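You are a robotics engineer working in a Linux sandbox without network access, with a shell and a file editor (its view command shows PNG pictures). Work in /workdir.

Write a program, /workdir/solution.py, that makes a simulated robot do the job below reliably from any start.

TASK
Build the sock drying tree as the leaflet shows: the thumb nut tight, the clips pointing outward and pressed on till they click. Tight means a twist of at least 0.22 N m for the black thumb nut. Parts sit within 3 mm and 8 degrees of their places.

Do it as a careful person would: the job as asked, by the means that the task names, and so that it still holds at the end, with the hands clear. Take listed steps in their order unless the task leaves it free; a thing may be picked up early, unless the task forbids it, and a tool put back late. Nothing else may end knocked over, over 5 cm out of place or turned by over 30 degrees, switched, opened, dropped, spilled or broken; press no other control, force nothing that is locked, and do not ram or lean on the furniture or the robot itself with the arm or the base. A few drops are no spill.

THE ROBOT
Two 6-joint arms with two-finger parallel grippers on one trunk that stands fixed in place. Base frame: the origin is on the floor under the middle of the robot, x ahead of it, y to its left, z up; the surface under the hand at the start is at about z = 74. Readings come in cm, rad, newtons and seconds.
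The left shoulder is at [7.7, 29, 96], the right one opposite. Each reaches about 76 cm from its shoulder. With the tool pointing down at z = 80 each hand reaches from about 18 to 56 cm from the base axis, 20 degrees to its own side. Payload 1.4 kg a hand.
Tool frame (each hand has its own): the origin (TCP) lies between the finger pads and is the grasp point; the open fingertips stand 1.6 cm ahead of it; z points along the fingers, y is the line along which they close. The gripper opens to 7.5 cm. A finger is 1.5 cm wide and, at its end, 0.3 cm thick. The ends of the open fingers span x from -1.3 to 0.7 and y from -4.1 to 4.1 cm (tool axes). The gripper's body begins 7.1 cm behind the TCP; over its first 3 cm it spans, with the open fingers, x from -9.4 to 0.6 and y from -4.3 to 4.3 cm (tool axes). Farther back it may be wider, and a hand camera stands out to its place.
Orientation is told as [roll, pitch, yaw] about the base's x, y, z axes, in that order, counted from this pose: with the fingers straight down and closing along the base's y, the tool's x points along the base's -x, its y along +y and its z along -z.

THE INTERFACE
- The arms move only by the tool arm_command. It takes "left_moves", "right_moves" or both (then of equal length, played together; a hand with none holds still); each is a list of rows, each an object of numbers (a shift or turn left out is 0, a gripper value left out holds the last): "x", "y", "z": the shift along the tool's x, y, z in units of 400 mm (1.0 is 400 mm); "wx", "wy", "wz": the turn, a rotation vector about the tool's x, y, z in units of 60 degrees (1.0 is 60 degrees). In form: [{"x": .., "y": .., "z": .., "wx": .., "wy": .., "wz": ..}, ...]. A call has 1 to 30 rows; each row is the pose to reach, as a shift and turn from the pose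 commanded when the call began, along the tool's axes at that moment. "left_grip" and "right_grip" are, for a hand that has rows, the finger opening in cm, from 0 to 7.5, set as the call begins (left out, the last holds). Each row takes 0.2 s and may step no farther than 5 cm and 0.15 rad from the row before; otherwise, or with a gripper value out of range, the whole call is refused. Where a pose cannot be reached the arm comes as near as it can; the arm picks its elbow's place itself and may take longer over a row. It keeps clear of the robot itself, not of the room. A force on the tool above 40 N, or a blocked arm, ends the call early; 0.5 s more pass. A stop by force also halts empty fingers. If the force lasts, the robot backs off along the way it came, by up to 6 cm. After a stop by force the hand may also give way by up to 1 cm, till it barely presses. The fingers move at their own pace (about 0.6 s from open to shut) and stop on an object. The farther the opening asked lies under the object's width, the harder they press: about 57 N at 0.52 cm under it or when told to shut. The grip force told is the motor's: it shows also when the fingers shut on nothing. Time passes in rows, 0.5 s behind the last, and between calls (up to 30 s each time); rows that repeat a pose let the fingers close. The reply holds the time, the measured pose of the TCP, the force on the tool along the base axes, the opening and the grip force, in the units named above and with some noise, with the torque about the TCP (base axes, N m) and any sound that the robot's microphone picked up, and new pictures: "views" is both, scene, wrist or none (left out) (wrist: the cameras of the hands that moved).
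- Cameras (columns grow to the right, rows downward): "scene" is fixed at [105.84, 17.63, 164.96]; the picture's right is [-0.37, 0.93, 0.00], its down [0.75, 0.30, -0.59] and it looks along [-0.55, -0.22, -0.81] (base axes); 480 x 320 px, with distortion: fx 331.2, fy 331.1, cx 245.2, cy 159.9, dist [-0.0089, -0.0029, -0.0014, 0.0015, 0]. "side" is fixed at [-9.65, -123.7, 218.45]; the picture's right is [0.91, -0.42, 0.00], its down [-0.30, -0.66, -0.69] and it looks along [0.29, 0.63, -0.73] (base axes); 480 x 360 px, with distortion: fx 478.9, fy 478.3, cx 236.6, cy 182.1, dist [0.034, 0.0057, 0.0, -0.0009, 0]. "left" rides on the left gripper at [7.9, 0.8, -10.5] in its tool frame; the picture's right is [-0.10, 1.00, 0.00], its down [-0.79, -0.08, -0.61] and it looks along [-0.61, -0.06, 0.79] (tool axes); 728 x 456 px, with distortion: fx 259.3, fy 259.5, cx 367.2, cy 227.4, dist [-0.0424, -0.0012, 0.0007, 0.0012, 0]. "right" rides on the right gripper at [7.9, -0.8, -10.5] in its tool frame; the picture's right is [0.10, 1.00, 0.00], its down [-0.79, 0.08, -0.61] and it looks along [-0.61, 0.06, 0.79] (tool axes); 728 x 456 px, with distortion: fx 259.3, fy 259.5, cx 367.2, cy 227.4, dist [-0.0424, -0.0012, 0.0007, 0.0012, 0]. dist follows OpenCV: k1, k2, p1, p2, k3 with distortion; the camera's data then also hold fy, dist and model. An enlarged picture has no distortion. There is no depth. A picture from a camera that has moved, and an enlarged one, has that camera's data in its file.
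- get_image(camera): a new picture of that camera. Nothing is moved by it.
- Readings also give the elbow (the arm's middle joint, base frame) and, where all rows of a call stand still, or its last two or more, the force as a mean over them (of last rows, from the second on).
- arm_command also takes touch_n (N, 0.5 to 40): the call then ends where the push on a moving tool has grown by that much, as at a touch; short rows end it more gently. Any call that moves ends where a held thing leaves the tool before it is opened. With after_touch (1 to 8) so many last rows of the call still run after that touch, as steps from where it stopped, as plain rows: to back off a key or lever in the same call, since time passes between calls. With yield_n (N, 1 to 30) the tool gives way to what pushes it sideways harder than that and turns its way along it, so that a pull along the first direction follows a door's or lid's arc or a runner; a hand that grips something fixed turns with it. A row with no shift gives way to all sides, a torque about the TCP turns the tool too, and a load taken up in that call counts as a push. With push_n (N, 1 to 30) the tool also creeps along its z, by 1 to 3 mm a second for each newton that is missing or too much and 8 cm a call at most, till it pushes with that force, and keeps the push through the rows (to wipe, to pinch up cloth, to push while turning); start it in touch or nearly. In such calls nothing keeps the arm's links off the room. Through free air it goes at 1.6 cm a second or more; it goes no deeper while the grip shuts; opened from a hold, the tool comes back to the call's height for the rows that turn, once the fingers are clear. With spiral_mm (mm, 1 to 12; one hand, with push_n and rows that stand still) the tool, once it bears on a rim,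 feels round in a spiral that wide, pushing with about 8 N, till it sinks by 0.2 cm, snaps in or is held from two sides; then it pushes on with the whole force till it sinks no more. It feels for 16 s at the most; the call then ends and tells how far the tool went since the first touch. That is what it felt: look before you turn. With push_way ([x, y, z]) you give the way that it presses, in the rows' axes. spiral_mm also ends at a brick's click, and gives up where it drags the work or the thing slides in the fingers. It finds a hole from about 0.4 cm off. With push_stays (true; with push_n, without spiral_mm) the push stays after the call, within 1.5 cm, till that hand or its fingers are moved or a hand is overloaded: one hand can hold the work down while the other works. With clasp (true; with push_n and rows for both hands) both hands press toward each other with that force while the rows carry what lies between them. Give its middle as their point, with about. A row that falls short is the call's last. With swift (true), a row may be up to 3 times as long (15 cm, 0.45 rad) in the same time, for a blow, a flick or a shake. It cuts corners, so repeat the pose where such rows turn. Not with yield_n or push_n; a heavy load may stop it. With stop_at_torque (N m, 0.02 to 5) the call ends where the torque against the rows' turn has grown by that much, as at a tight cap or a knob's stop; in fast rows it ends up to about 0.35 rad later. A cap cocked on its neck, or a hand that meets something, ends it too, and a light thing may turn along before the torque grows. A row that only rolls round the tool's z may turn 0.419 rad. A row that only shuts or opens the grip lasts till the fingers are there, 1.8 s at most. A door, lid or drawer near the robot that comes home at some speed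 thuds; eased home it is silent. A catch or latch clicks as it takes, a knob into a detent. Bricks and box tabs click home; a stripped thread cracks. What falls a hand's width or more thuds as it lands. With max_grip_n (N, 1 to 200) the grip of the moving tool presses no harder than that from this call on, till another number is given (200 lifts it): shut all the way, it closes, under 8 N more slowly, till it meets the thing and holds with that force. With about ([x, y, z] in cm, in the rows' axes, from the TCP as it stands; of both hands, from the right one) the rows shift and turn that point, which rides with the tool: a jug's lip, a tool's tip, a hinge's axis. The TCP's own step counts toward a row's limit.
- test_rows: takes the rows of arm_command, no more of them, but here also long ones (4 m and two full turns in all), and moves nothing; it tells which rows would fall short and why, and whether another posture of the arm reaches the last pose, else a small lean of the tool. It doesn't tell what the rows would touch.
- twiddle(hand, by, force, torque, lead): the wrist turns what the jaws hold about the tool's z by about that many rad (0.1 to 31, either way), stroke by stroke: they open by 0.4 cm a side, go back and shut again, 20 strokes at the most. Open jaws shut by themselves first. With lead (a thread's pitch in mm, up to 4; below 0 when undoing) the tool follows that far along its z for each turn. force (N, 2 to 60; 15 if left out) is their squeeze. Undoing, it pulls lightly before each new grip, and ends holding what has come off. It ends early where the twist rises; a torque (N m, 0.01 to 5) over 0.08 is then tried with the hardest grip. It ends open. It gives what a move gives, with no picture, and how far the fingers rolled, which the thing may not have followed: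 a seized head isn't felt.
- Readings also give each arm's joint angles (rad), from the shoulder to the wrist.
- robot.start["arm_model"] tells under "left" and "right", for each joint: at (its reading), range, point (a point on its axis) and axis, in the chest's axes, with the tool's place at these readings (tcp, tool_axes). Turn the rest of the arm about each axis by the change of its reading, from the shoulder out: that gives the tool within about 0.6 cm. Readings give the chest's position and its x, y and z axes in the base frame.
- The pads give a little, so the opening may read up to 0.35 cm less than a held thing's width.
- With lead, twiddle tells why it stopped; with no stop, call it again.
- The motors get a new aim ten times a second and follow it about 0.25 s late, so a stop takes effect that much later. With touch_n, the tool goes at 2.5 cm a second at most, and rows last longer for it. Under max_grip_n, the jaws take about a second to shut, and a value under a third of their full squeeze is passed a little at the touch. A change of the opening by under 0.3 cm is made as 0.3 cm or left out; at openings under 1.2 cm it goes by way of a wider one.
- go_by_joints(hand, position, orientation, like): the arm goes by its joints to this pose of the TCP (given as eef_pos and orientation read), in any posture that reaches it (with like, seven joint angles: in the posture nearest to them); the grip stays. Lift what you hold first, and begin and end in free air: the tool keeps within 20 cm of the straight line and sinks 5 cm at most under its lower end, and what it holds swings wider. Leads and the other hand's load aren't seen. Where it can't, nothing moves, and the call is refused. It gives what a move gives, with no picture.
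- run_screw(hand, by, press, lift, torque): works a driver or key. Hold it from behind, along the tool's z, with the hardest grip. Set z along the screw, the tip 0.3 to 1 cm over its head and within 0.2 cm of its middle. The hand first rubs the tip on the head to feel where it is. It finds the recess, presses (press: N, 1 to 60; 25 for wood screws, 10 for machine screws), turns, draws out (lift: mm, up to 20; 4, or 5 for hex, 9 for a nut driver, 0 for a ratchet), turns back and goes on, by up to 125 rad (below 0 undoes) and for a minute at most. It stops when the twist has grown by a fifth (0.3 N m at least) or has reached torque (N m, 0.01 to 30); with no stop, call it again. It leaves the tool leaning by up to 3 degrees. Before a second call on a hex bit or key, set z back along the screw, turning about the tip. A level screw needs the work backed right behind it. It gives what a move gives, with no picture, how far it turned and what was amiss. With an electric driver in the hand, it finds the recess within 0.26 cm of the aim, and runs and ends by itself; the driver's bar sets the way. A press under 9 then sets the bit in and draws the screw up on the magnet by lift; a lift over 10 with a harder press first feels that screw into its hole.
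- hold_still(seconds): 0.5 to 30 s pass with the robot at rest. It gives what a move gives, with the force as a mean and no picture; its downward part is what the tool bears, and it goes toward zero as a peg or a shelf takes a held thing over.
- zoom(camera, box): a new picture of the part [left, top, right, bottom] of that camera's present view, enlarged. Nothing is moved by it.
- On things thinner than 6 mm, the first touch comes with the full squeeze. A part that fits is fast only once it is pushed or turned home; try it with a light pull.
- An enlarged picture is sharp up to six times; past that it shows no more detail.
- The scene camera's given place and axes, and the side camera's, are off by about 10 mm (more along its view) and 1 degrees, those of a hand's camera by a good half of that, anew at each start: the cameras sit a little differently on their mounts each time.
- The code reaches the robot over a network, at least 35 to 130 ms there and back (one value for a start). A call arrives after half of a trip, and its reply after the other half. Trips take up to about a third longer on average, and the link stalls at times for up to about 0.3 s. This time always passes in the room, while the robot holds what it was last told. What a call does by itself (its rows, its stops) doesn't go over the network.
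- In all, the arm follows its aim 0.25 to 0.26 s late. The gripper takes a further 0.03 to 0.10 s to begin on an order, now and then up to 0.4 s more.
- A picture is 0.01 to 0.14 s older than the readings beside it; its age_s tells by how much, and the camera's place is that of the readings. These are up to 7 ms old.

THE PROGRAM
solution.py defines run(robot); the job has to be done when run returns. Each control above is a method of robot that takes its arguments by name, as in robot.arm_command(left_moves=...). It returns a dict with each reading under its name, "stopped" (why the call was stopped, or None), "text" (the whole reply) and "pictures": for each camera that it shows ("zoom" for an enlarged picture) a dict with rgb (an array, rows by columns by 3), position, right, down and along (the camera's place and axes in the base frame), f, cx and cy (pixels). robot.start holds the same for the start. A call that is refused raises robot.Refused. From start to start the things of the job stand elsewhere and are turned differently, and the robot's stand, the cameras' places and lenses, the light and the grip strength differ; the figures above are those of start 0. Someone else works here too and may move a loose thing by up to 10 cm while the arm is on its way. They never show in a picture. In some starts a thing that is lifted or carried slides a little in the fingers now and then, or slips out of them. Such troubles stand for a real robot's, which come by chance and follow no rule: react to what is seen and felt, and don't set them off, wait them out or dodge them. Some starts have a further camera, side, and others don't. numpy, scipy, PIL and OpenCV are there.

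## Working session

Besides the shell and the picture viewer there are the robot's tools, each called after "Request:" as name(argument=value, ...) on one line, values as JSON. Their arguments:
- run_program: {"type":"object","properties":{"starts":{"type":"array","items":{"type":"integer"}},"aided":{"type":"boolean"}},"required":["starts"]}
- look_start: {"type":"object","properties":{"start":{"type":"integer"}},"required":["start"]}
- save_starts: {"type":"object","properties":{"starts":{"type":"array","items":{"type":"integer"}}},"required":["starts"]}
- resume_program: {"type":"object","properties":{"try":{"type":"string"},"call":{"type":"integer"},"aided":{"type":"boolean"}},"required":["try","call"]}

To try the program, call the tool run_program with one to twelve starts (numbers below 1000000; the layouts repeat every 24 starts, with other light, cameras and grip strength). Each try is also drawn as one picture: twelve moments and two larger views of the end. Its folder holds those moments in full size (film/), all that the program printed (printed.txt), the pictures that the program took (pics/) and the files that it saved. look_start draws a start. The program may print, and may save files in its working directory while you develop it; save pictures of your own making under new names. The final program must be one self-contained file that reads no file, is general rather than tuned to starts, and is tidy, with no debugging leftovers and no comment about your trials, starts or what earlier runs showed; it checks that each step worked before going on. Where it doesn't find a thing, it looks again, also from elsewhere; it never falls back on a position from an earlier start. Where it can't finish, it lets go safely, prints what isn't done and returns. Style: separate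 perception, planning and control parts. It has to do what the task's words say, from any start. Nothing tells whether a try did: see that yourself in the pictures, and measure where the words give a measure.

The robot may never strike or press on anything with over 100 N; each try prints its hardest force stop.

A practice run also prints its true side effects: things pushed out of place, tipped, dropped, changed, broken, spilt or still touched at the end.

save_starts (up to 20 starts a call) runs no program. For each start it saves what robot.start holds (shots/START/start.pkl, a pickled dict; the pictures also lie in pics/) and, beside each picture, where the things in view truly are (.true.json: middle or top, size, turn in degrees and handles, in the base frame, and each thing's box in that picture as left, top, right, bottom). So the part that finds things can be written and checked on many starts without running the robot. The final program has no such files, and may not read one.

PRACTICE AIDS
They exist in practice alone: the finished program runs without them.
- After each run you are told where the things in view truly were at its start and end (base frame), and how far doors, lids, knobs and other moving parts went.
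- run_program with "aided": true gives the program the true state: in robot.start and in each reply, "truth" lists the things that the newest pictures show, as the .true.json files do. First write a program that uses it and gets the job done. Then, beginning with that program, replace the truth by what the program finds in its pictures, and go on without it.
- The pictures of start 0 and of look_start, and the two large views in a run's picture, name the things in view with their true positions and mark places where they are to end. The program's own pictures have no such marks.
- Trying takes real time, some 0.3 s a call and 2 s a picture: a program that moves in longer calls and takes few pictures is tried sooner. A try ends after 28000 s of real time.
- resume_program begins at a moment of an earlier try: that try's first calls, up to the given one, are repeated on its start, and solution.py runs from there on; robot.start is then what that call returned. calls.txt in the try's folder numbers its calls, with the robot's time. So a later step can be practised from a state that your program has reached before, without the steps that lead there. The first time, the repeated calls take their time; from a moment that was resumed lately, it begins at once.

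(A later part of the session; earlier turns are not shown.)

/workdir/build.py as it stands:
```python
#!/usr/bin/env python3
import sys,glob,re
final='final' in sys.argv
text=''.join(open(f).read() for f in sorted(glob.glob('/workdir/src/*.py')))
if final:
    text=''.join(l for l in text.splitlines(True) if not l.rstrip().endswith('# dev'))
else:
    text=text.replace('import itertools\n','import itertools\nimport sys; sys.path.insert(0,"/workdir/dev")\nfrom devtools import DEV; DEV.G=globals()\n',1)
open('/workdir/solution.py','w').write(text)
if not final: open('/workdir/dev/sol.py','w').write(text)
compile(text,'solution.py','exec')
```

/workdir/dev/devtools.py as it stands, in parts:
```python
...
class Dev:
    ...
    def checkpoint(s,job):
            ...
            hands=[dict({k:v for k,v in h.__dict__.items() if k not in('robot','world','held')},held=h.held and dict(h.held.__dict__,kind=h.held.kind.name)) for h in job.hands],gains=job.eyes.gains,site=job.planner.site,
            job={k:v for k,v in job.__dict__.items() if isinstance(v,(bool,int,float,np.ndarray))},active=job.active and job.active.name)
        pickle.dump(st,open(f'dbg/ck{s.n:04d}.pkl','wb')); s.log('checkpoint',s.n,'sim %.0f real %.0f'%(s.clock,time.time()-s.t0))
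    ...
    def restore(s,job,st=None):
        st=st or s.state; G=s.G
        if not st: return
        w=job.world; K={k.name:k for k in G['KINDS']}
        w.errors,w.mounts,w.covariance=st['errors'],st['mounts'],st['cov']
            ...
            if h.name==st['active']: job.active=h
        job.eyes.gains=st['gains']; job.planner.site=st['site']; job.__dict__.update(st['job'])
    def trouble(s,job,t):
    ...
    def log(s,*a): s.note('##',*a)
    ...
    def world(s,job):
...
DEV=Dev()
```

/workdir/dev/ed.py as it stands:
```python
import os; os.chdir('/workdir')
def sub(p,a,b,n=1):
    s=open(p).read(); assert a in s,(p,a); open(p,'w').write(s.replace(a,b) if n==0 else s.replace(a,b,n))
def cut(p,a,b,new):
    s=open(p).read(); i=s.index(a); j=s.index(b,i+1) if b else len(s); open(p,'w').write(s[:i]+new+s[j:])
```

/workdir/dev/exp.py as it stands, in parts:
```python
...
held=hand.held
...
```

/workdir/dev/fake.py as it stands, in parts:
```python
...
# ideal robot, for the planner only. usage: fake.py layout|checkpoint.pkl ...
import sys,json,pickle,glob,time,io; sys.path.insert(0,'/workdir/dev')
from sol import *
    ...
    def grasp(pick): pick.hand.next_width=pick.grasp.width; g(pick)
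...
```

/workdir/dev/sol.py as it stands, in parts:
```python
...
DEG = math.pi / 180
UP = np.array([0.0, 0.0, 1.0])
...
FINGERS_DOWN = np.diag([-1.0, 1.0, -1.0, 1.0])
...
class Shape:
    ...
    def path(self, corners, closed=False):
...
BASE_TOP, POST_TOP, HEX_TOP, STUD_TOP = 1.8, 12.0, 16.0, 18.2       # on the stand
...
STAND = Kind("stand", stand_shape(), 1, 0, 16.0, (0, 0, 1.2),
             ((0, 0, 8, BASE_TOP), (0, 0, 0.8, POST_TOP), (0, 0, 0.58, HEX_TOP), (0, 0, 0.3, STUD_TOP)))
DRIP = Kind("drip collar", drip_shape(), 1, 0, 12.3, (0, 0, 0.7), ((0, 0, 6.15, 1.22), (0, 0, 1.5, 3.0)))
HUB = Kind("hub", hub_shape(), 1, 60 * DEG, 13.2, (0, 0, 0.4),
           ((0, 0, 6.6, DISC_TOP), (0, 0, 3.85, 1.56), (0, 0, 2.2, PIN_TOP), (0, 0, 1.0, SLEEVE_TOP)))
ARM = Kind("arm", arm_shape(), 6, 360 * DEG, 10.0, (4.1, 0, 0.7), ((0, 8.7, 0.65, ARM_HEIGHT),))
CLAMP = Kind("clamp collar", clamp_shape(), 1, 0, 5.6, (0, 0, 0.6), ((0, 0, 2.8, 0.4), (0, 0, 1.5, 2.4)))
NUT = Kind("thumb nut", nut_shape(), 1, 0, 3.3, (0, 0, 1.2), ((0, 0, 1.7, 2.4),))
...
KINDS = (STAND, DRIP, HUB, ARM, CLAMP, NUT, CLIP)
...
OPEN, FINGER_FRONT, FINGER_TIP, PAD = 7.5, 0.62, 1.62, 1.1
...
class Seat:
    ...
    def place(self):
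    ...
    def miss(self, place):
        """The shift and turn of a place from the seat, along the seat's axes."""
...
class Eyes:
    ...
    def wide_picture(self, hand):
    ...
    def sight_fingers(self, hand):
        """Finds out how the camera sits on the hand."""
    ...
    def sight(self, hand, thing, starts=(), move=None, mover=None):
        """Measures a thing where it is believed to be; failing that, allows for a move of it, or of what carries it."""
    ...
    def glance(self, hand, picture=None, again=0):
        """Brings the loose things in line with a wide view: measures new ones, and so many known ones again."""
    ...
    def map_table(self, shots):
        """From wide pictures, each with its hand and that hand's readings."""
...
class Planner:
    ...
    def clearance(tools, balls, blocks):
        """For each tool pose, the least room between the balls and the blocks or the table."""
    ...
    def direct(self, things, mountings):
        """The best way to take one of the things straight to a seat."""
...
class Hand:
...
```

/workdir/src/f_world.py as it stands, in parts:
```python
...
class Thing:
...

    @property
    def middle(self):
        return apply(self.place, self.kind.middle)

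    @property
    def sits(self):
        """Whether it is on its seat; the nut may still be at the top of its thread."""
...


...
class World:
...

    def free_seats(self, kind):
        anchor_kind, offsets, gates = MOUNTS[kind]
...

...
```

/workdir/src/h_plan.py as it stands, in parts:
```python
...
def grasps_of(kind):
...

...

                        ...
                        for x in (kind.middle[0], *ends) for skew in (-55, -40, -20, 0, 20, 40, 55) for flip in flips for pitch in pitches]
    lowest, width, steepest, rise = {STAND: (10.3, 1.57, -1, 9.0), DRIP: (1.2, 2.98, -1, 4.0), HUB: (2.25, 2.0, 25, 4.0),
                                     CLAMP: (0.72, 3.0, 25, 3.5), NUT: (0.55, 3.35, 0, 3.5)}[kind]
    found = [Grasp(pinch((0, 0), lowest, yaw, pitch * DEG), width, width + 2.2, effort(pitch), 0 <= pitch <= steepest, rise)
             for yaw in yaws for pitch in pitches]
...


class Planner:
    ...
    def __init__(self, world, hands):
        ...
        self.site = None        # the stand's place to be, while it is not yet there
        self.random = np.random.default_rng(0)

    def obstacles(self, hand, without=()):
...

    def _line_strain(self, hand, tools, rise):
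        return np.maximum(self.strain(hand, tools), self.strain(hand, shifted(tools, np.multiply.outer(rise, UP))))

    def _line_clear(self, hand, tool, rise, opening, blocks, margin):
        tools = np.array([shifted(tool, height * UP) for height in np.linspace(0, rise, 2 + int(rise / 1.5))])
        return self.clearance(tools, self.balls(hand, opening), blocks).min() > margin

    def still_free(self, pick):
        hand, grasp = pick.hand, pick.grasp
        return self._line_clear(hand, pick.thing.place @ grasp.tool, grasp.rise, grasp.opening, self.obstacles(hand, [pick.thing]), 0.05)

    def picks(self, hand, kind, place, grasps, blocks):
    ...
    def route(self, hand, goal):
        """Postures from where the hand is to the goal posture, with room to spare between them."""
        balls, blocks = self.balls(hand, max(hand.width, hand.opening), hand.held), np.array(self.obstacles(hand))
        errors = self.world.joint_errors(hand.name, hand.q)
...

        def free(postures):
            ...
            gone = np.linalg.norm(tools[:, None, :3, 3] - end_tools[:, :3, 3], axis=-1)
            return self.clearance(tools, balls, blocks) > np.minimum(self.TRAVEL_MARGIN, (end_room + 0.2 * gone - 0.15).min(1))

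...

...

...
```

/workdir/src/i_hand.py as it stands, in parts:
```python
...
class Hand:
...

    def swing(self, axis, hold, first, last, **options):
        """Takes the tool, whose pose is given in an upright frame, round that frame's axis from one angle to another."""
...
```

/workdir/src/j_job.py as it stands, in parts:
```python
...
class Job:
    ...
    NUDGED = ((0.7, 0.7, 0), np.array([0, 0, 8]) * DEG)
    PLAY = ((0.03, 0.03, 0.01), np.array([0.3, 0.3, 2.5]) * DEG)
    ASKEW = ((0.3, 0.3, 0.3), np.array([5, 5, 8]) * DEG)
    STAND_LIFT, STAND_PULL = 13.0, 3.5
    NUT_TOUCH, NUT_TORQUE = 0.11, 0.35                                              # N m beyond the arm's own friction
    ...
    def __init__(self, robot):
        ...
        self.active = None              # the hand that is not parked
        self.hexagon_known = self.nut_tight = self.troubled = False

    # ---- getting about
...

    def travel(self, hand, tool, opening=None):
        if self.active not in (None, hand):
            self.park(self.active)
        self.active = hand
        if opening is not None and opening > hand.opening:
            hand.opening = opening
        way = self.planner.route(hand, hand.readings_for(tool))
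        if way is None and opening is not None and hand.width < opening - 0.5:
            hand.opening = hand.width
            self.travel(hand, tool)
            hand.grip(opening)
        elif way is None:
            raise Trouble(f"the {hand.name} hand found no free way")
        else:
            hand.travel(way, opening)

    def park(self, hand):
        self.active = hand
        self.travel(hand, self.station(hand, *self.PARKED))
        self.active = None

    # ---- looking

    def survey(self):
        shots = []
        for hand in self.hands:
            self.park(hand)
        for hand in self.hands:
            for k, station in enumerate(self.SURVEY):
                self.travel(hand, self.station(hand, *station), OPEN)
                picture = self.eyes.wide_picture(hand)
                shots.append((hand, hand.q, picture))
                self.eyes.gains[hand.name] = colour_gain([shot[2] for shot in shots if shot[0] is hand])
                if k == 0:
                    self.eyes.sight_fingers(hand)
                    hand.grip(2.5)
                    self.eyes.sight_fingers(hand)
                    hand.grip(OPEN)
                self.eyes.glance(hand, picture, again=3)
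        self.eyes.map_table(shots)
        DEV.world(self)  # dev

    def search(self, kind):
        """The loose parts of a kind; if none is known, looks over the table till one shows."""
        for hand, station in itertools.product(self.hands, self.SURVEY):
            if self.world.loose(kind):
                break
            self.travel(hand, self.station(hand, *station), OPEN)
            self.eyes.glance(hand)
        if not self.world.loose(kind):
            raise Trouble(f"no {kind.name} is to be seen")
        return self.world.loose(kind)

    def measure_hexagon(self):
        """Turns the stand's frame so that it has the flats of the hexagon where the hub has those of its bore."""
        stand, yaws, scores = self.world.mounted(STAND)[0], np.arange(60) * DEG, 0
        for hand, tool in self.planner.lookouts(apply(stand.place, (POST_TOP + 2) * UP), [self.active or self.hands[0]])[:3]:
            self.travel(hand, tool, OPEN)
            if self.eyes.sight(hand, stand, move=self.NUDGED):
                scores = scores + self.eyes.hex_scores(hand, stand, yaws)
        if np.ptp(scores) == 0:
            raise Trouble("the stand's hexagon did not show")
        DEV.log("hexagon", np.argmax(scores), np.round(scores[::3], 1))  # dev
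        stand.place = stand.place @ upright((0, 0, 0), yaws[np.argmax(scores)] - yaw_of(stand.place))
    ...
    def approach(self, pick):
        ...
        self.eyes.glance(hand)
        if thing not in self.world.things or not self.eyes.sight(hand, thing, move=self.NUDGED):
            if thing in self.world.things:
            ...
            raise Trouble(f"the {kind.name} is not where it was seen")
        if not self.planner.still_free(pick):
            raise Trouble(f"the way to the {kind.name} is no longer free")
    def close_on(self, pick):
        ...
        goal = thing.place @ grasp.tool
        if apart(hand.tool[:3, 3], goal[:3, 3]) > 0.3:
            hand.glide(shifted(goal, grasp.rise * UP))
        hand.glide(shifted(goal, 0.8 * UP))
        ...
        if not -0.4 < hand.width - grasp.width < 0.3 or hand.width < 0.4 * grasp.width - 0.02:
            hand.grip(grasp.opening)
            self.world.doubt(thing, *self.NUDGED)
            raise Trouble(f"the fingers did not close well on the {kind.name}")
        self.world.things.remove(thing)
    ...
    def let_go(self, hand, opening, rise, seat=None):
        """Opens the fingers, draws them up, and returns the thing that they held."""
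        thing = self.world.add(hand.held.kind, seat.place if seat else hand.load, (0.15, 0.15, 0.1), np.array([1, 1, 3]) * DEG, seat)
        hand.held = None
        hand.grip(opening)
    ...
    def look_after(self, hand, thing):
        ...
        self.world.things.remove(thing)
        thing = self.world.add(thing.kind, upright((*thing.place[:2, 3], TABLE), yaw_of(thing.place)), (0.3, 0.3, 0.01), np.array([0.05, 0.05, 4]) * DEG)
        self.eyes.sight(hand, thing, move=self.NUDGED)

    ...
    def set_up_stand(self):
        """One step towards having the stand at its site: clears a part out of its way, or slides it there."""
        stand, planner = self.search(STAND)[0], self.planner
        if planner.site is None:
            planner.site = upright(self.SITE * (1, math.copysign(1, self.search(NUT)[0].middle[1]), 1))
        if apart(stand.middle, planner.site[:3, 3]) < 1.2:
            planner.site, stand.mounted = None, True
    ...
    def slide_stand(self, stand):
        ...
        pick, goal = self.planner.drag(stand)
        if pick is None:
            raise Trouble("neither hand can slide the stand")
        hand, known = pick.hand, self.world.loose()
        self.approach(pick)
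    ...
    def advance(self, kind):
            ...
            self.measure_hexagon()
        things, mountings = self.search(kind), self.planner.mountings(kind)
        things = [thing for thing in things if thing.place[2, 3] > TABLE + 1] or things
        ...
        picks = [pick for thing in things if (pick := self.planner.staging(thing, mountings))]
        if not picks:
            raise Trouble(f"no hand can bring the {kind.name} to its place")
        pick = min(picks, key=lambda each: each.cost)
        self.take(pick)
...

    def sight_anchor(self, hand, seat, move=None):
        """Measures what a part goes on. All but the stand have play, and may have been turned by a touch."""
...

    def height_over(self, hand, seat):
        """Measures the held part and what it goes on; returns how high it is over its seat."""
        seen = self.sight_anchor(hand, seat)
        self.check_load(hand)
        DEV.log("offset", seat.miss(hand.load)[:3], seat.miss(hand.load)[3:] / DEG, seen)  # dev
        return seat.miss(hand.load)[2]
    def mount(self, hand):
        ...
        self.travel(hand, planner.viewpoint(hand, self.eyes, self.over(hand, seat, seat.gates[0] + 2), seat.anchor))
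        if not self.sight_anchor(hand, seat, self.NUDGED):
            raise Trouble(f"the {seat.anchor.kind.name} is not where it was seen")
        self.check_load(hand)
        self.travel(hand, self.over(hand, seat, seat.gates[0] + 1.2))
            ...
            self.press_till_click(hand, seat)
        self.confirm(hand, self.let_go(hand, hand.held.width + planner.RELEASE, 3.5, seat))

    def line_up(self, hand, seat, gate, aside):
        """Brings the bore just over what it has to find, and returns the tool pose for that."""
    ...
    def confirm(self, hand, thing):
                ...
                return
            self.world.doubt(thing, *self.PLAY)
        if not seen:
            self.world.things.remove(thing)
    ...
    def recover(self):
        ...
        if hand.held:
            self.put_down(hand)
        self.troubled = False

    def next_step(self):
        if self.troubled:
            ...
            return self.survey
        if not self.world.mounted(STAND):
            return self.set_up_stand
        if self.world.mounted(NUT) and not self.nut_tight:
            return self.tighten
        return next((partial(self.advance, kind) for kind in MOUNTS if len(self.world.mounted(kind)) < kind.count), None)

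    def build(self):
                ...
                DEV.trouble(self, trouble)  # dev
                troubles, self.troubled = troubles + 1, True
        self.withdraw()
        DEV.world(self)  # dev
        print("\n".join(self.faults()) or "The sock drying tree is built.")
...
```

```bash
cd /workdir && cp -r src src_ctx6 && cat > /tmp/e.py <<'EOF'
import sys; sys.path.insert(0,'/workdir/dev')
from ed import *
J='src/j_job.py'; P='src/h_plan.py'; W='src/f_world.py'; H='src/i_hand.py'
# ---- world
sub(W,'''    def free_seats(self, kind):''','''    @property
    def complete(self):
        """Whether every part of the kit is known."""
        return all(sum(thing.kind is kind for thing in self.things) >= kind.count for kind in KINDS)

    def free_seats(self, kind):''')
# ---- planner
sub(P,'''    lowest, width, steepest, rise = {STAND: (10.3, 1.57, -1, 9.0), DRIP: (1.2, 2.98, -1, 4.0), HUB: (2.25, 2.0, 25, 4.0),
                                     CLAMP: (0.72, 3.0, 25, 3.5), NUT: (0.55, 3.35, 0, 3.5)}[kind]
''','''    if kind is HUB:
        yaws = yaws[2::4]       # on the flats of its sleeve
    lowest, width, steepest, rise = {STAND: (10.3, 1.57, -1, 9.0), DRIP: (1.2, 2.98, -1, 4.0), HUB: (2.25, 1.8, 25, 4.0),
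                                     CLAMP: (0.72, 3.0, 25, 3.5), NUT: (0.55, 3.35, 0, 3.5)}[kind]
''')
sub(P,'''        self.random = np.random.default_rng(0)
''','''        self.setbacks = []      # hands and tool poses at which a step has failed since the last part was mounted
        self.random = np.random.default_rng(0)
''')
sub(P,'''    def _line_strain(self, hand, tools, rise):
        return np.maximum(self.strain(hand, tools), self.strain(hand, shifted(tools, np.multiply.outer(rise, UP))))
''','''    def _line_strain(self, hand, tools, rise):
        """The strain on the way up from each of the poses. Poses like those of setbacks count for more, or are barred."""
        failed = sum((np.linalg.norm(tools[..., :2, 3] - tool[:2, 3], axis=-1) < 2.5) & ((tools * tool)[..., :3, :3].sum((-1, -2)) > 2.93)
                     for name, tool in self.setbacks if name == hand.name)
        strain = np.maximum(self.strain(hand, tools), self.strain(hand, shifted(tools, np.multiply.outer(rise, UP))))
        return strain + np.where(failed < 2, 1.5 * failed, np.inf)
''')
sub(P,'''        hand, grasp = pick.hand, pick.grasp
        return self._line_clear(hand, pick.thing.place @ grasp.tool, grasp.rise, grasp.opening, self.obstacles(hand, [pick.thing]), 0.05)
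''','''        hand, grasp, tool = pick.hand, pick.grasp, pick.thing.place @ pick.grasp.tool
        return self.strain(hand, tool, 0.03) < np.inf and self._line_clear(hand, tool, grasp.rise, grasp.opening, self.obstacles(hand, [pick.thing]), 0.05)

    def has_room(self, hand, tool):
        """Whether the open hand can go to this pose."""
        return self.strain(hand, tool) < np.inf and self._line_clear(hand, tool, 0, OPEN, self.obstacles(hand), self.TRAVEL_MARGIN)
''')
# ---- hand
sub(H,'''    def swing(self''','''    def rub(self, goal, point, radius, twist, force, phase):
        """Pushes a point of the tool at its place in the goal pose, while leading it round on a spiral and twisting."""
        postures, shares = [], np.linspace(0, 1, 30)
        for share in shares:
            aside = radius * math.sin(math.pi * share) ** 0.7 * heading(phase + 7 * math.pi * share)
            turn = twist * math.sin(math.pi * share) * math.sin(phase + 11 * math.pi * share)
            postures.append(self.readings_for(shifted(turned_about(goal, point, turn * UP), aside)))
        self.follow(postures, force=force, shake=np.minimum(0.6, 3 * (1 - shares)))

    def swing(self''')
sub(H,'math.sin(math.pi * share) ** 0.7','abs(math.sin(math.pi * share)) ** 0.7')
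# ---- job
sub(J,'''    PLAY = ((0.03, 0.03, 0.01), np.array([0.3, 0.3, 2.5]) * DEG)
''','''    SHOVED = ((4, 4, 0), np.array([0, 0, 20]) * DEG)
    DRIFT = ((0.04, 0.04, 0.03), np.array([0.1, 0.1, 0.5]) * DEG)
''')
sub(J,'''        self.hexagon_known = self.nut_tight = self.troubled = False
''','''        self.hexagon_known = self.nut_tight = self.troubled = self.tree_lost = False
''')
cut(J,'    def travel(self, hand, tool','    # ---- looking','''    def travel(self, hand, tool, opening=None):
        if self.active not in (None, hand):
            self.park(self.active)
        self.active = hand
        if opening is not None and opening > hand.opening:
            hand.opening = opening
        way = self.planner.route(hand, hand.readings_for(tool))
        if way is None and opening is not None and hand.width < opening - 0.5:
            hand.opening = hand.width
            self.travel(hand, tool)
            hand.grip(opening)
        elif way is None:
            raise Trouble(f"the {hand.name} hand found no free way")
        else:
            hand.travel(way, opening)

    def park(self, hand):
        self.active = hand
        self.travel(hand, self.station(hand, *self.PARKED))
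        self.active = None

''')
cut(J,'    def survey(self):','    def measure_hexagon','''    def survey(self):
        shots = []
        for hand in self.hands:
            self.park(hand)
        for hand in self.hands:
            mount_known = False
            for station in self.SURVEY:
                self.travel(hand, self.station(hand, *station), OPEN)
                picture = self.eyes.wide_picture(hand)
                shots.append((hand, hand.q, picture))
                self.eyes.gains[hand.name] = colour_gain([shot[2] for shot in shots if shot[0] is hand])
                mount_known = mount_known or self.measure_mount(hand)
                if mount_known:
                    self.eyes.glance(hand, picture, again=3)
            if not mount_known:
                raise Trouble(f"the {hand.name} hand's fingers did not show")
        self.eyes.map_table(shots)
        self.look_round()
        DEV.world(self)  # dev

    def measure_mount(self, hand):
        """Finds out how the camera sits on the hand, from the fingers at two openings."""
        seen = self.eyes.sight_fingers(hand)
        hand.grip(2.5)
        seen &= self.eyes.sight_fingers(hand)
        hand.grip(OPEN)
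        return seen

    def look_round(self):
        """Looks over the table, each time from other places, till all parts of the kit are known."""
        for hand, station in itertools.product(sorted(self.hands, key=lambda each: each is not self.active), self.SURVEY):
            tool = self.station(hand, *(station + self.planner.random.uniform(-1, 1, 5) * (8, 3, 1.5, 15, 5)))
            if not self.world.complete and self.planner.has_room(hand, tool):
                self.travel(hand, tool, OPEN)
                self.eyes.glance(hand)

    def loose(self, kind):
        if not self.world.loose(kind):
            raise Trouble(f"no {kind.name} is to be seen")
        return self.world.loose(kind)

    def find_tree(self):
        """Looks for the tree round the place where it stood."""
        stand = self.world.mounted(STAND)[0]
        mark = (self.world.mounted(HUB) or [stand])[0]
        for hand, tool in self.planner.lookouts(apply(stand.place, POST_TOP * UP), [self.active or self.hands[0]], (12, 15))[:3]:
            self.travel(hand, tool, OPEN)
            if self.eyes.sight(hand, mark, move=self.SHOVED, mover=stand):
                self.tree_lost = self.hexagon_known = False
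                return
        self.tree_lost = False
        raise Trouble("the tree is not to be seen")

''')
cut(J,'''        if thing not in self.world.things or not self.eyes.sight(hand, thing, move=self.NUDGED):''','''        if not self.planner.still_free''','''        if thing in self.world.things and not self.eyes.sight(hand, thing, move=self.NUDGED):
            self.world.things.remove(thing)
            self.eyes.glance(hand)
        if thing not in self.world.things:
            raise Trouble(f"the {kind.name} is not where it was seen")
''')
sub(J,'''        if apart(hand.tool[:3, 3], goal[:3, 3]) > 0.3:
''','''        if apart(hand.tool[:3, 3], goal[:3, 3]) > 0.3 or norm(between(hand.tool, goal)[3:]) > 3 * DEG:
''')
sub(J,'''            hand.grip(grasp.opening)
            self.world.doubt(thing, *self.NUDGED)
''','''            hand.grip(min(OPEN, max(grasp.opening, hand.width + self.planner.RELEASE)))
            self.world.doubt(thing, *self.NUDGED)
''')
sub(J,'''        thing = self.world.add(hand.held.kind, seat.place if seat else hand.load, (0.15, 0.15, 0.1), np.array([1, 1, 3]) * DEG, seat)
''','''        thing = self.world.add(hand.held.kind, seat.place if seat else hand.load, *(self.LOOSELY_SET if seat else self.ASKEW), seat)
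''')
sub(J,'''    ASKEW = ((0.3, 0.3, 0.3), np.array([5, 5, 8]) * DEG)
''','''    LOOSELY_SET = ((0.08, 0.08, 0.08), np.array([1, 1, 3]) * DEG)
    ASKEW = ((0.3, 0.3, 0.3), np.array([5, 5, 8]) * DEG)
''')
sub(J,'''yaw_of(thing.place)), (0.3, 0.3, 0.01), np.array([0.05, 0.05, 4]) * DEG)
''','''yaw_of(thing.place)), (0.8, 0.8, 0.01), np.array([0.05, 0.05, 4]) * DEG)
''')
sub(J,'''        stand, planner = self.search(STAND)[0], self.planner
        if planner.site is None:
            planner.site = upright(self.SITE * (1, math.copysign(1, self.search(NUT)[0].middle[1]), 1))
''','''        stand, planner = self.loose(STAND)[0], self.planner
        if planner.site is None:
            site = self.SITE * (1, math.copysign(1, self.loose(NUT)[0].middle[1]), 1)
            planner.site = upright(site + (max(0, 7.5 - self.world.table.from_edge(site)), 0, 0))
''')
sub(J,'self.search(kind), self.planner.mountings(kind)','self.loose(kind), self.planner.mountings(kind)')
sub(J,'''        if not picks:
            raise Trouble(f"no hand can bring''','''        if not picks:
            self.planner.setbacks.clear()
            raise Trouble(f"no hand can bring''')
sub(J,'''        if pick is None:
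            raise Trouble("neither hand can slide''','''        if pick is None:
            self.planner.setbacks.clear()
            raise Trouble("neither hand can slide''')
cut(J,'    def sight_anchor(','    def height_over','''    def sight_mounted(self, hand, thing, move=None):
        """Measures a part of the tree. All but the stand have play, and may have been shifted in it by a touch."""
        if thing.seat:
            self.world.reseat(thing)
        return self.eyes.sight(hand, thing, move=move, mover=self.world.mounted(STAND)[0])

    def sight_tree(self, hand, anchor):
        """Measures the tree afresh: the hub, which shows best, and then what the next part goes on."""
        self.world.doubt(self.world.mounted(STAND)[0], *self.DRIFT)
        if anchor.kind in (ARM, CLAMP):
            self.sight_mounted(hand, self.world.mounted(HUB)[0], self.NUDGED)
        if not self.sight_mounted(hand, anchor, self.NUDGED):
            self.tree_lost = True
            raise Trouble(f"the {anchor.kind.name} is not where it was seen")

''')
sub(J,'seen = self.sight_anchor(hand, seat)','seen = self.sight_mounted(hand, seat.anchor)')
sub(J,'''        if not self.sight_anchor(hand, seat, self.NUDGED):
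            raise Trouble(f"the {seat.anchor.kind.name} is not where it was seen")
''','''        self.sight_tree(hand, seat.anchor)
''')
sub(J,'''        self.confirm(hand, self.let_go(hand, hand.held.width + planner.RELEASE, 3.5, seat))
''','''        self.confirm(hand, self.let_go(hand, hand.held.width + planner.RELEASE, 3.5, seat))
        planner.setbacks.clear()
''')
sub(J,'''            self.sight_anchor(hand, seat)
            seen = self.eyes.sight(hand, thing, move=self.ASKEW) or seen
''','''            self.sight_mounted(hand, seat.anchor)
            self.world.doubt(thing, *self.LOOSELY_SET)
            seen = self.eyes.sight(hand, thing, move=self.ASKEW) or seen
''')
sub(J,'''            self.world.doubt(thing, *self.PLAY)
        if not seen''','''        if not seen''')
sub(J,'''            self.put_down(hand)
        self.troubled = False
''','''            self.put_down(hand)
        self.look_round()
        self.troubled = False
''')
sub(J,'''        if not self.world.mounted(STAND):
            return self.set_up_stand
''','''        if not self.world.mounted(STAND):
            return self.set_up_stand
        if self.tree_lost:
            return self.find_tree
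''')
sub(J,'''                troubles, self.troubled = troubles + 1, True
''','''                troubles, self.troubled = troubles + 1, True
                self.planner.setbacks += [(self.active.name, self.active.tool)] if self.active else []
''')
EOF
python3 /tmp/e.py && ./build.py && cat dev/fake_extra.py; time python3 dev/fake.py -v runs/024_start3/dbg/ck0375.pkl 2>&1 | head -40
```

```text
## grasp arm right [26.98 14.02 74.69] cost 0.35802987582178936 pitch 10.000000000000028 skew 0.0
## mount arm right [37.32 -2.83 86.57] 14.910760542151635 strain 0.02718034832006438
## grasp arm left [44.91 19.8  74.7 ] cost 2.034247976080156 pitch 5.0 skew 0.0
## mount arm left [34.1  -2.01 86.62] 134.9111286915052 strain 0.07631679985547585
## grasp arm left [52.45  5.28 74.69] cost 2.03856162275372 pitch 15.0 skew 0.0
## mount arm left [36.78 -4.7  86.61] -45.088871308494824 strain 0.40568215000533847
## grasp arm left [51.6  25.15 74.7 ] cost 2.7835486866237376 pitch 15.0 skew 0.0
## mount arm left [34.95 -5.19 86.61] -105.08887130849482 strain 0.6978269244359742
## grasp arm left [27.08 24.01 74.7 ] cost 2.9301957881746956 pitch 5.0 skew 0.0
## mount arm left [35.94 -1.52 86.61] 74.91112869150516 strain 1.161634845683792
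## grasp arm left [60.57 29.65 74.7 ] cost 5.603838287219332 pitch 10.000000000000028 skew 0.0
## mount arm left [33.61 -3.84 86.62] -165.08887130849482 strain 1.05934934751564
## grasp clamp collar left [45.02 31.23 74.6 ] cost 1.3349824942298514 pitch 15.0 skew 0.0
## mount clamp collar left [35.45 -3.36 88.01] -45.088871308494824 strain 0.22713005483572762
## grasp thumb nut right [ 29.25 -37.63  75.19] cost 2.0866290782916654 pitch 0.0 skew 0.0
## mount thumb nut right [35.46 -3.36 90.41] -45.088871308494824 strain 1.0139350376692042
## stroke right 3.839724354387525
## grasp clip right [ 47.94 -29.73  74.6 ] cost 0.6335723083777932 pitch 5.0 skew 0.0
## mount clip right [ 42.79 -10.73  87.01] -45.088871308494824 strain 0.3031528368889965
## grasp clip right [ 31.88 -32.55  74.64] cost 0.7215901263283847 pitch 5.0 skew 0.0
## mount clip right [28.09  4.02 87.09] 134.9111286915052 strain 0.3457674021452877
## grasp clip left [23.9  51.12 74.6 ] cost 1.8082696925977009 pitch 5.0 skew 0.0
## mount clip left [38.15  6.7  87.05] 74.91112869150516 strain 0.6087442550411593
## grasp clip right [ 55.22 -38.65  74.59] cost 2.027056741053768 pitch 10.000000000000028 skew 0.0
## mount clip right [25.38 -6.03 87.09] -165.08887130849482 strain 0.06910651507299177
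## grasp clip right [ 37.54 -24.76  74.59] cost 2.263901540986488 pitch 0.0 skew 0.0
## mount clip right [ 32.73 -13.41  87.05] -105.08887130849482 strain 0.10385547969974294
## grasp clip left [35.37 16.69 74.6 ] cost 4.987924305132927 pitch 19.99999999999997 skew 0.0
## put down clip [51.  21.  74.6] 80.0
## grasp clip left [51.02 21.   74.6 ] cost 3.9550213439914392 pitch 25.0 skew 0.0
## mount clip left [45.5  -0.68 87.01] 14.911128691505187 strain 0.2193942892349275
The sock drying tree is built.
runs/024_start3/dbg/ck0375.pkl mounted 17 picks 15 staged ['clip'] maxcost 5.6 cpu 7 []
real	0m7.433s
user	0m6.895s
sys	0m0.695s
```

```bash
cd /workdir && awk '$1>=368 && $1<=379' runs/024_start3/dbg/log.txt | cut -c1-200 | head -30; cat > /tmp/r.py <<'EOF'
import sys,pickle,time; sys.path.insert(0,'/workdir/dev')
from sol import *
class R:
    start=pickle.load(open('/workdir/shots/3/start.pkl','rb')); Refused=KeyError
job=Job(R); DEV.restore(job,pickle.load(open('/workdir/runs/024_start3/dbg/ck0375.pkl','rb')))
P=job.planner; h=job.hands[1]
pick=P.direct(job.world.loose(ARM),P.mountings(ARM)); g=shifted(pick.thing.place@pick.grasp.tool,3.5*UP)
print(pick.hand.name,h.tool[:3,3],yaw_of(h.tool@FINGERS_DOWN)/DEG,h.q,h.width,h.opening,'\n',g[:3,3],h.readings_for(g))
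for op in (h.width,3.0):
  balls=P.balls(h,op); B=P.obstacles(h)
  for T in (h.tool,g): print(op,[round(float(P.clearance(T[None],balls,[b])[0]),1) for b in B])
for i in range(4):
    t=time.time(); w=P.route(h,h.readings_for(g)); print(w and len(w),time.time()-t)
print([ (t.kind.name,t.middle) for t in job.world.things])
EOF
python3 /tmp/r.py
```

```text
 368 move r [35.19 -3.52 90.78] miss [ 0.4  0.4 -8.   6.2 -2.4  0.3] F [-0.6  0.5 -0.4] T [-0.05  0.02 -0.03] w 1.85
 369 ease r [35.22 -3.57 89.82] miss [-1.   1.7 -4.1  2.2 -1.8 -1.2] F [-0.8  0.8  0.9] T [0.   0.   0.01] w 1.85
 370 fit 189 stand OK seen 18.8 out 0.98 det 0.95 col 1.00 at [35.32 -3.35 74.01] yaw 14.8 tilt 0.6 d [-0.65 -0.18 -0.03] [ 0.24  0.32 -0.22]
 371 fit 190 held hub OK seen 105.9 out 0.95 det 0.95 col 1.00 at [35.49 -3.32 85.99] yaw -165.0 tilt 0.3 d [1.46 1.02 1.06] [ 0.55 -0.71 -0.85]
 371 ## offset [-0.06 -0.02 -0.02] [ 0.4   0.26 -0.03] True
 373 move r [35.29 -3.49 93.36] miss [ 0.7  1.8 -2.7 -3.1 -1.9 -1.4] F [-0.1 -0.8 -1.1] T [-0.03  0.   -0.01] w 2.85
 374 fit 191 stand OK seen 16.0 out 1.00 det 0.99 col 0.98 at [35.41 -3.35 74.11] yaw 14.9 tilt 0.3 d [ 0.21 -0.09  0.95] [ 0.11  0.02 -0.09]
 375 fit 192 hub OK seen 126.9 out 0.96 det 0.97 col 1.00 at [35.49 -3.32 85.97] yaw -165.1 tilt 0.2 d [ 0.48  0.36 -0.42] [ 0.12 -0.14 -0.09]
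 375 ## confirm hub True [-0.56 -0.22 -0.4 ] [-0.09  0.17 -0.09]
 375 ## checkpoint 375 sim 718 real 710
 375 ## grasp arm right [26.98 14.02 74.69] cost 0.358 pitch 10.0 skew 0.0
 375 ## TROUBLE the right hand found no free way ['build', 'advance', 'take', 'approach', 'travel']
 375 ## checkpoint 375 sim 718 real 712
 376 move r [35.28 -3.46 93.22] miss [ 0.7  1.4 -1.2 -0.3 -0.9 -1. ] F [-0.9 -0.8 -0.9] T [ 0.04 -0.02  0.01] w 2.85
 376 ## checkpoint 376 sim 720 real 712
 376 ## grasp arm right [26.98 14.02 74.69] cost 0.358 pitch 10.0 skew 0.0
 376 ## TROUBLE the right hand found no free way ['build', 'advance', 'take', 'approach', 'travel']
 376 ## checkpoint 376 sim 720 real 714
 377 move r [35.28 -3.43 93.24] miss [ 0.6 -1.5  0.9 -2.7 -0.2  0.6] F [1.3 1.2 0.2] T [-0.01 -0.01  0.  ] w 2.85
 377 ## checkpoint 377 sim 722 real 715
 377 ## grasp arm right [26.98 14.02 74.69] cost 0.358 pitch 10.0 skew 0.0
 377 ## TROUBLE the right hand found no free way ['build', 'advance', 'take', 'approach', 'travel']
 377 ## checkpoint 377 sim 722 real 716
 378 move r [35.28 -3.43 93.24] miss [ 0.  -0.3 -0.1 -0.9  0.3  0. ] F [1.1 0.8 0.4] T [-0.01  0.05  0.  ] w 2.85
 378 ## checkpoint 378 sim 724 real 716
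 378 ## grasp arm right [26.98 14.02 74.69] cost 0.358 pitch 10.0 skew 0.0
 378 ## TROUBLE the right hand found no free way ['build', 'advance', 'take', 'approach', 'travel']
 378 ## checkpoint 378 sim 724 real 717
 379 move r [35.28 -3.43 93.24] miss [ 0.  -0.3 -0.1 -0.9  0.3  0. ] F [1.16 1.03 0.6 ] T [0.02 0.05 0.06] w 2.85
 379 ## checkpoint 379 sim 726 real 718
right [35.27 -3.47 93.26] 30.851227556891825 [0.77 0.52 1.33 1.09 0.   0.16] 2.85 3.0 
 [26.75 13.47 79.54] [ 1.17  0.99  1.07  0.86  0.05 -0.08]
2.85 [17.7, 14.8, 17.7, 17.7, 17.7, 17.7, 17.7, 17.7, 17.7, 17.7, 17.7, 17.7, 17.7, 17.7, 17.7, 17.7, 17.7, 17.7, 17.7, 17.7, 17.7, 17.7, 15.7, 5.6, 2.0, 1.5, 14.3, 12.6, 5.0, 4.0, 3.7, 1.6]
2.85 [4.0, 4.0, 4.0, 4.0, 1.4, 4.0, 4.0, 2.7, 4.0, 4.0, 4.0, 4.0, 4.0, 4.0, 4.0, 4.0, 4.0, 4.0, 4.0, 4.0, 4.0, 4.0, 4.0, 4.0, 4.0, 4.0, 4.0, 4.0, 4.0, 4.0, 4.0, 4.0]
3.0 [17.7, 14.8, 17.7, 17.7, 17.7, 17.7, 17.7, 17.7, 17.7, 17.7, 17.7, 17.7, 17.7, 17.7, 17.7, 17.7, 17.7, 17.7, 17.7, 17.7, 17.7, 17.7, 15.7, 5.6, 2.0, 1.6, 14.3, 12.6, 5.0, 4.0, 3.7, 1.6]
3.0 [4.0, 4.0, 4.0, 4.0, 1.4, 4.0, 4.0, 2.7, 4.0, 4.0, 4.0, 4.0, 4.0, 4.0, 4.0, 4.0, 4.0, 4.0, 4.0, 4.0, 4.0, 4.0, 4.0, 4.0, 4.0, 4.0, 4.0, 4.0, 4.0, 4.0, 4.0, 4.0]
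None 1.4123413562774658
None 1.2107195854187012
None 1.601083517074585
None 1.0328896045684814
[('arm', array([26.98, 14.02, 74.69])), ('arm', array([44.91, 19.8 , 74.7 ])), ('arm', array([51.6 , 25.15, 74.7 ])), ('clip', array([ 31.88, -32.55,  74.64])), ('arm', array([52.45,  5.28, 74.69])), ('arm', array([60.57, 29.65, 74.7 ])), ('clip', array([ 55.22, -38.65,  74.59])), ('clamp collar', array([45.02, 31.23, 74.6 ])), ('thumb nut', array([ 29.25, -37.63,  75.19])), ('clip', array([ 37.54, -24.76,  74.59])), ('clip', array([ 47.94, -29.73,  74.6 ])), ('arm', array([27.08, 24.01, 74.7 ])), ('clip', array([23.9 , 51.12, 74.6 ])), ('clip', array([35.37, 16.69, 74.6 ])), ('stand', array([35.39, -3.34, 75.21])), ('drip collar', array([35.3 , -3.41, 76.69])), ('hub', array([35.49, -3.32, 86.37]))]
```

```bash
cd /workdir && cat > /tmp/e.py <<'EOF'
import sys; sys.path.insert(0,'/workdir/dev')
from ed import *
J='src/j_job.py'; P='src/h_plan.py'
sub(P,'''        """Postures from where the hand is to the goal posture, with room to spare between them."""
        balls, blocks''','''        """Postures from where the hand is to the goal posture, with as much room to spare as can be had."""
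        return next((way for share in (1, 0.6, 0.35) if (way := self._route(hand, goal, share * self.TRAVEL_MARGIN))), None)

    def _route(self, hand, goal, margin):
        balls, blocks''')
sub(P,'np.minimum(self.TRAVEL_MARGIN, (end_room + 0.2 * gone - 0.15).min(1))','np.minimum(margin, (end_room + 0.1 * margin * gone - 0.15).min(1))')
sub(J,'''        elif way is None:
''','''        elif way is None:
            self.planner.setbacks.append((hand.name, tool))
''')
EOF
python3 /tmp/e.py && ./build.py && python3 /tmp/r.py | grep -v '^2.85\|^3.0' | cut -c1-150; ls runs/024_start1/dbg/ck0[12]* runs/024_start7/dbg/ck0[12]* runs/024_start12/dbg/ck0[23]*; awk '$1>=201 && $1<=240' runs/024_start1/dbg/log.txt | cut -c1-200
```

```text
right [35.27 -3.47 93.26] 30.851227556891825 [0.77 0.52 1.33 1.09 0.   0.16] 2.85 3.0 
 [26.75 13.47 79.54] [ 1.17  0.99  1.07  0.86  0.05 -0.08]
4 1.5451726913452148
3 1.144484281539917
4 1.3170404434204102
4 1.076242446899414
[('arm', array([26.98, 14.02, 74.69])), ('arm', array([44.91, 19.8 , 74.7 ])), ('arm', array([51.6 , 25.15, 74.7 ])), ('clip', array([ 31.88, -32.55, 
runs/024_start1/dbg/ck0114.pkl
runs/024_start1/dbg/ck0134.pkl
runs/024_start1/dbg/ck0148.pkl
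runs/024_start1/dbg/ck0192.pkl
runs/024_start1/dbg/ck0283.pkl
runs/024_start1/dbg/ck0292.pkl
runs/024_start12/dbg/ck0209.pkl
runs/024_start12/dbg/ck0225.pkl
runs/024_start12/dbg/ck0268.pkl
runs/024_start12/dbg/ck0322.pkl
runs/024_start12/dbg/ck0332.pkl
runs/024_start7/dbg/ck0102.pkl
runs/024_start7/dbg/ck0119.pkl
runs/024_start7/dbg/ck0136.pkl
runs/024_start7/dbg/ck0152.pkl
runs/024_start7/dbg/ck0170.pkl
runs/024_start7/dbg/ck0185.pkl
runs/024_start7/dbg/ck0227.pkl
 201 hex 118 best 59 [8.5 5.2 4.3 3.7 3.3 3.6 3.2 3.6 4.  4.5 4.9 4.6 3.8 5.5 8.  4.4 5.8 5.  5.9 8.2]
 201 ## hexagon 58 [25.9 17.6 12.1 13.6 14.4 10.9  9.8 11.1 12.  15.5 17.1 16.6 13.8 17.  21.5 13.8 15.6 15.5 18.2 26. ]
 201 ## grasp hub left [34.31 30.93 74.4 ] cost 1.289 pitch 15.0 skew 0.0
 202 move r [ 24.1  -42.64  99.98] miss [ 2.5 -2.1  2.6 -5.1 -5.5  2. ] F [ 1.5 -0.1  1.1] T [-0.01  0.02  0.02] w 7.45
 203 move l [34.01 30.93 82.05] miss [-0.6 -4.4  2.2  0.3 -1.3 -2.9] F [-0.4  0.5  0.5] T [0.   0.02 0.02] w 4.21
 204 glance 119 ['arm', 'arm', 'clip', 'clip']
 205 fit 120 hub OK seen 136.2 out 0.97 det 0.95 col 1.00 at [34.38 30.85 73.95] yaw 34.1 tilt 0.0 d [ 0.74 -0.82 -0.55] [-0.08 -0.04 -0.11]
 206 move l [34.02 30.96 78.76] miss [-0.6 -1.4  2.  -0.5  2.3 -1.7] F [-1.4  0.7  1.4] T [-0.03  0.02 -0.02] w 4.21
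 207 ease l [34.11 30.96 78.11] miss [-1.5 -2.6 -4.5  7.6  2.2 -2.9] F [-1.1  0.7  0.8] T [ 0.   -0.01 -0.03] w 4.21
 207 settle [-0.7   0.18 -1.36] [-0.08 -0.01 -0.1 ]
 208 ## gripped 1.86 of 2.0
 209 move l [33.97 30.93 81.87] miss [-0.5  5.6  4.4 -4.  -0.7 -0.2] F [ 0.5  0.5 -2.7] T [ 0.   -0.03 -0.02] w 1.86
 210 fit 121 held hub OK seen 114.0 out 0.96 det 0.96 col 0.98 at [34.23 30.9  77.7 ] yaw 34.1 tilt 0.3 d [ 0.7  -0.09 -0.57] [-0.1  -0.06 -0.26]
 210 ## mount hub left [35.21 -2.41 86.01] -2.0 strain 0.245
 211 move l [33.08 -0.14 98.67] miss [-0.1  1.5  5.5 -5.3  2.2 -2.3] F [-0.9  1.6 -1.8] T [-0.02 -0.06 -0.02] w 1.86
 212 fit 122 stand OK seen 17.0 out 0.83 det 0.59 col 1.00 at [35.25 -2.53 74.06] yaw 58.0 tilt 0.1 d [ 0.66 -1.38  0.58] [-0.17 -0.09 -0.01]
 213 fit 123 held hub OK seen 114.0 out 0.96 det 0.94 col 1.00 at [33.24 -0.26 94.47] yaw -1.8 tilt 0.4 d [ 0.54 -0.54 -0.68] [-0.03 -0.02 -0.22]
 214 move l [35.05 -2.28 97.44] miss [ 0.4  5.8 -2.9  1.9 -2.4  0.2] F [-2.7  1.9 -1.7] T [-0.02 -0.02  0.03] w 1.86
 215 move l [35.03 -2.2  97.1 ] miss [-0.5  5.6 -5.5  6.3  2.3  0.3] F [-0.5 -0.6 -1. ] T [ 0.01 -0.01 -0.02] w 1.86
 216 ease l [35.07 -2.16 96.64] miss [ 3.   7.9 -3.   4.4 -3.4 -1.2] F [ 0.2 -0.3 -1.6] T [0.   0.02 0.05] w 1.86
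 216 settle [-0.02 -0.78  2.51] [-0.23 -0.48 -0.19]
 217 ease l [35.05 -2.17 96.75] miss [0.9 2.2 1.8 0.2 0.1 0.7] F [ 0.8 -0.1 -0.8] T [0.01 0.   0.04] w 1.83
 217 settle [-0.05 -0.61  1.32] [-0.16 -0.12 -0.02]
 218 fit 124 stand OK seen 11.8 out 0.96 det 0.97 col 1.00 at [35.41 -2.5  74.22] yaw 58.1 tilt 0.2 d [ 2.22 -0.94  2.09] [-0.23 -0.3   0.05]
 219 fit 125 held hub OK seen 114.6 out 0.96 det 0.93 col 1.00 at [35.11 -2.39 92.38] yaw -2.3 tilt 0.7 d [ 0.53 -0.54 -0.79] [-0.05 -0.05 -0.54]
 219 ## offset [-0.13  0.04  6.37] [ 0.3   0.45 -0.29] True
 220 ease l [35.12 -2.29 95.25] miss [-1.9  6.   2.6 -4.8  5.3 -1. ] F [ 0.6 -0.9 -0.2] T [ 0.04 -0.01  0.  ] w 1.83
 221 fit 126 stand OK seen 12.2 out 0.98 det 0.95 col 1.00 at [35.21 -2.47 74.07] yaw 58.0 tilt 0.1 d [ 0.14 -0.56  0.65] [-0.12 -0.02  0.02]
 222 fit 127 held hub OK seen 114.3 out 0.96 det 0.94 col 1.00 at [35.28 -2.45 91.01] yaw -2.1 tilt 0.3 d [ 0.57 -0.57 -0.78] [-0.08 -0.07 -0.71]
 222 ## offset [ 0.05 -0.01  5.  ] [ 0.22 -0.06 -0.14] True
 223 move l [35.06 -2.38 94.77] miss [-3.   3.9  4.6 -8.7  2.8 -2.5] F [ 0.   1.5 -1.5] T [-0.05 -0.01 -0.02] w 1.83
 224 ease l [35.13 -2.3  94.8 ] miss [ 0.4 -0.5 -1.8 -1.9  0.5 -1.3] F [-0.4  0.6 -1.3] T [-0.01  0.    0.01] w 1.83
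 224 settle [-1.02  0.79 -1.01] [ 0.22  0.21 -0.11]
 225 ease l [35.12 -2.29 94.77] miss [-0.5 -4.1  5.2 -8.   1.7  1.6] F [ 0.8 -0.1 -0.7] T [0.04 0.02 0.01] w 1.83
 225 settle [-0.99  0.75 -0.71] [0.25 0.39 0.09]
 226 ease l [35.08 -2.26 94.79] miss [ 0.1 -3.3  2.7 -3.9  0.   0.2] F [-0.3  0.8 -1.5] T [ 0.   -0.01 -0.06] w 1.83
 226 settle [-0.53  0.46 -0.91] [0.22 0.21 0.  ]
 227 fit 128 stand OK seen 13.4 out 0.89 det 0.88 col 1.00 at [35.24 -2.52 74.1 ] yaw 58.0 tilt 0.1 d [ 0.42 -1.07  0.87] [-0.18 -0.07  0.01]
 228 fit 129 held hub OK seen 113.7 out 0.96 det 0.95 col 1.00 at [35.28 -2.45 90.53] yaw -2.3 tilt 0.0 d [ 0.59 -0.59 -0.78] [-0.1  -0.1  -0.99]
 228 ## offset [ 0.04 -0.01  4.53] [-0.08 -0.14 -0.26] True
 229 ease l [35.14 -2.18 94.1 ] miss [  0.5  -8.6 -15.6  16.8   5.5  -1. ] F [0.7 0.1 2.8] T [ 0.01 -0.04  0.  ] w 1.83
 230 fit 130 stand OK seen 13.6 out 0.91 det 0.87 col 1.00 at [35.22 -2.42 74.01] yaw 58.0 tilt 0.1 d [ 0.21 -0.03  0.02] [-0.03  0.01  0.03]
 231 fit 131 held hub OK seen 113.7 out 0.97 det 0.94 col 1.00 at [35.32 -2.43 89.93] yaw -2.1 tilt 0.5 d [ 0.61 -0.61 -0.78] [-0.14 -0.12 -1.19]
 231 ## offset [0.08 0.01 3.93] [-0.28 -0.55 -0.1 ] True
 231 ## stuck 4.0 -0.074 [ 0.04 -0.05  0.  ]
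 232 move l [35.1  -2.23 95.09] miss [-1.   2.8 -6.1  5.9  4.3  3.4] F [-1.6  2.  -1.2] T [-0.03 -0.01  0.  ] w 1.83
 233 ease l [35.12 -2.29 94.86] miss [ 0.6 -0.5 -4.6  4.2 -0.  -1.1] F [ 0.3 -0.5 -0.1] T [0.   0.   0.01] w 1.83
 233 settle [-0.36  0.05 -1.59] [ 0.09  0.06 -0.1 ]
 234 fit 132 stand OK seen 12.8 out 0.94 det 0.92 col 0.98 at [35.26 -2.54 74.11] yaw 58.0 tilt 0.1 d [ 0.47 -1.16  0.99] [-0.2  -0.08  0.01]
 235 fit 133 held hub OK seen 113.7 out 0.96 det 0.95 col 1.00 at [35.28 -2.49 90.6 ] yaw -2.0 tilt 0.2 d [ 0.62 -0.61 -0.78] [-0.16 -0.14 -1.27]
 235 ## offset [ 0.03 -0.05  4.59] [-0.    0.05 -0.01] True
 236 ease l [35.15 -2.33 94.11] miss [ -0.1 -12.3  -9.5   9.4   1.8   0.8] F [-1.3 -0.1  2. ] T [ 0.   -0.02  0.01] w 1.71
 237 fit 134 stand OK seen 13.4 out 0.84 det 0.84 col 0.97 at [35.18 -2.47 74.03] yaw 58.0 tilt 0.2 d [-0.27 -0.43  0.22] [-0.08  0.04  0.01]
 238 fit 135 held hub OK seen 116.1 out 0.94 det 0.61 col 0.97 at [35.28 -2.47 89.93] yaw -0.5 tilt 0.5 d [-0.4   0.41 -0.68] [0.58 0.78 0.2 ]
 238 ## offset [ 0.04 -0.03  3.92] [0.21 0.33 1.51] True
 238 ## stuck 4.0 -0.078 [ 0.04 -0.05  0.  ]
 239 move l [35.12 -2.31 94.62] miss [ 0.6  7.2  3.8 -4.4 -0.2 -2.3] F [ 0.5  0.6 -1.9] T [-0.05  0.    0.02] w 1.71
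 240 ease l [35.13 -2.32 94.8 ] miss [ 0.5 -0.9 -2.4  4.   0.  -1.6] F [ 1.1 -1.  -0.2] T [0.04 0.02 0.01] w 1.71
 240 settle [ 0.06 -0.26 -1.16] [ 0.03 -0.01 -0.12]
```

```bash
cd /workdir && cat > /tmp/e.py <<'EOF'
import sys; sys.path.insert(0,'/workdir/dev')
from ed import *
sub('dev/devtools.py','''        st=st or s.state; G=s.G
''','''        st=st or s.state; G=s.G
        if getattr(s,'cfg',{}).get('EXTRA'): exec(open(s.cfg['EXTRA']).read(),dict(G,job=job))
''')
sub('dev/devtools.py',"job={k:v for k,v in job.__dict__.items()","setbacks=job.planner.setbacks,job={k:v for k,v in job.__dict__.items()")
sub('dev/devtools.py',"job.planner.site=st['site'];","job.planner.site=st['site']; job.planner.setbacks=st.get('setbacks',[]);")
EOF
python3 /tmp/e.py; cat > dev/x_rub.py <<'EOF'
old=job.pass_gate
def rub(self, goal, point, radius, twist, force, phase, shake, turns):
    postures, shares = [], np.linspace(0, 1, 30)
    for share in shares:
        aside = radius * abs(math.sin(math.pi * share)) ** 0.7 * heading(phase + 2*turns * math.pi * share)
        turn = twist * math.sin(math.pi * share) * math.sin(phase + 11 * math.pi * share)
        postures.append(self.readings_for(shifted(turned_about(goal, point, turn * UP), aside)))
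    self.follow(postures, force=force, shake=np.minimum(shake, 5 * (1 - shares)))
def gate_(hand,seat,gate):
    if hand.held.kind is not HUB or gate>4.1: return old(hand,seat,gate)
    rng=np.random.default_rng(1)
    V=[(0.3,1.0,0.6,3.5),(0.55,1.0,0.6,3.5),(0.55,2.0,0.6,3.5),(0.4,1.2,1.0,3.5),(0.8,2.0,0.6,3.5)]
    for trial in range(45):
        if trial%5==0:
            job.line_up(hand,seat,gate,np.zeros(3)); err=heading(rng.uniform(0,6.28))*rng.uniform(.1,.2)
        r,F,sh,turns=V[trial%5]
        top=shifted(job.over(hand,seat,gate+.4),err); foot=hand.held.place[:3,3]
        hand.glide(top,pace=.4,learn=0); hand.ease(top,rows=12,learn=.5)
        h0=seat.miss(hand.load)[2]-gate
        contact=shifted(top,-.4*UP)
        hand.ease(contact,top,rows=12,force=-F*UP); hs=[seat.miss(hand.load)[2]-gate]
        for k in range(3):
            if hs[-1]<-.3: break
            rub(hand,contact,foot,r,0*DEG,-F*UP-.4*UP,rng.uniform(0,6.28),sh,turns); hs.append(seat.miss(hand.load)[2]-gate)
        DEV.log('TRIAL',V[trial%5],err[:2],round(h0,2),np.round(hs,2),hand.width)
    raise DEV.Stop
job.pass_gate=gate_
EOF
cat > dev/cfg.py <<'EOF'
RESUME='/workdir/dev/resume.pkl'
STOP=None
TROUBLES=3
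EXTRA='/workdir/dev/x_rub.py'
EOF
cp runs/024_start1/dbg/ck0192.pkl dev/resume.pkl; ./build.py
```

```text
(no output)
```

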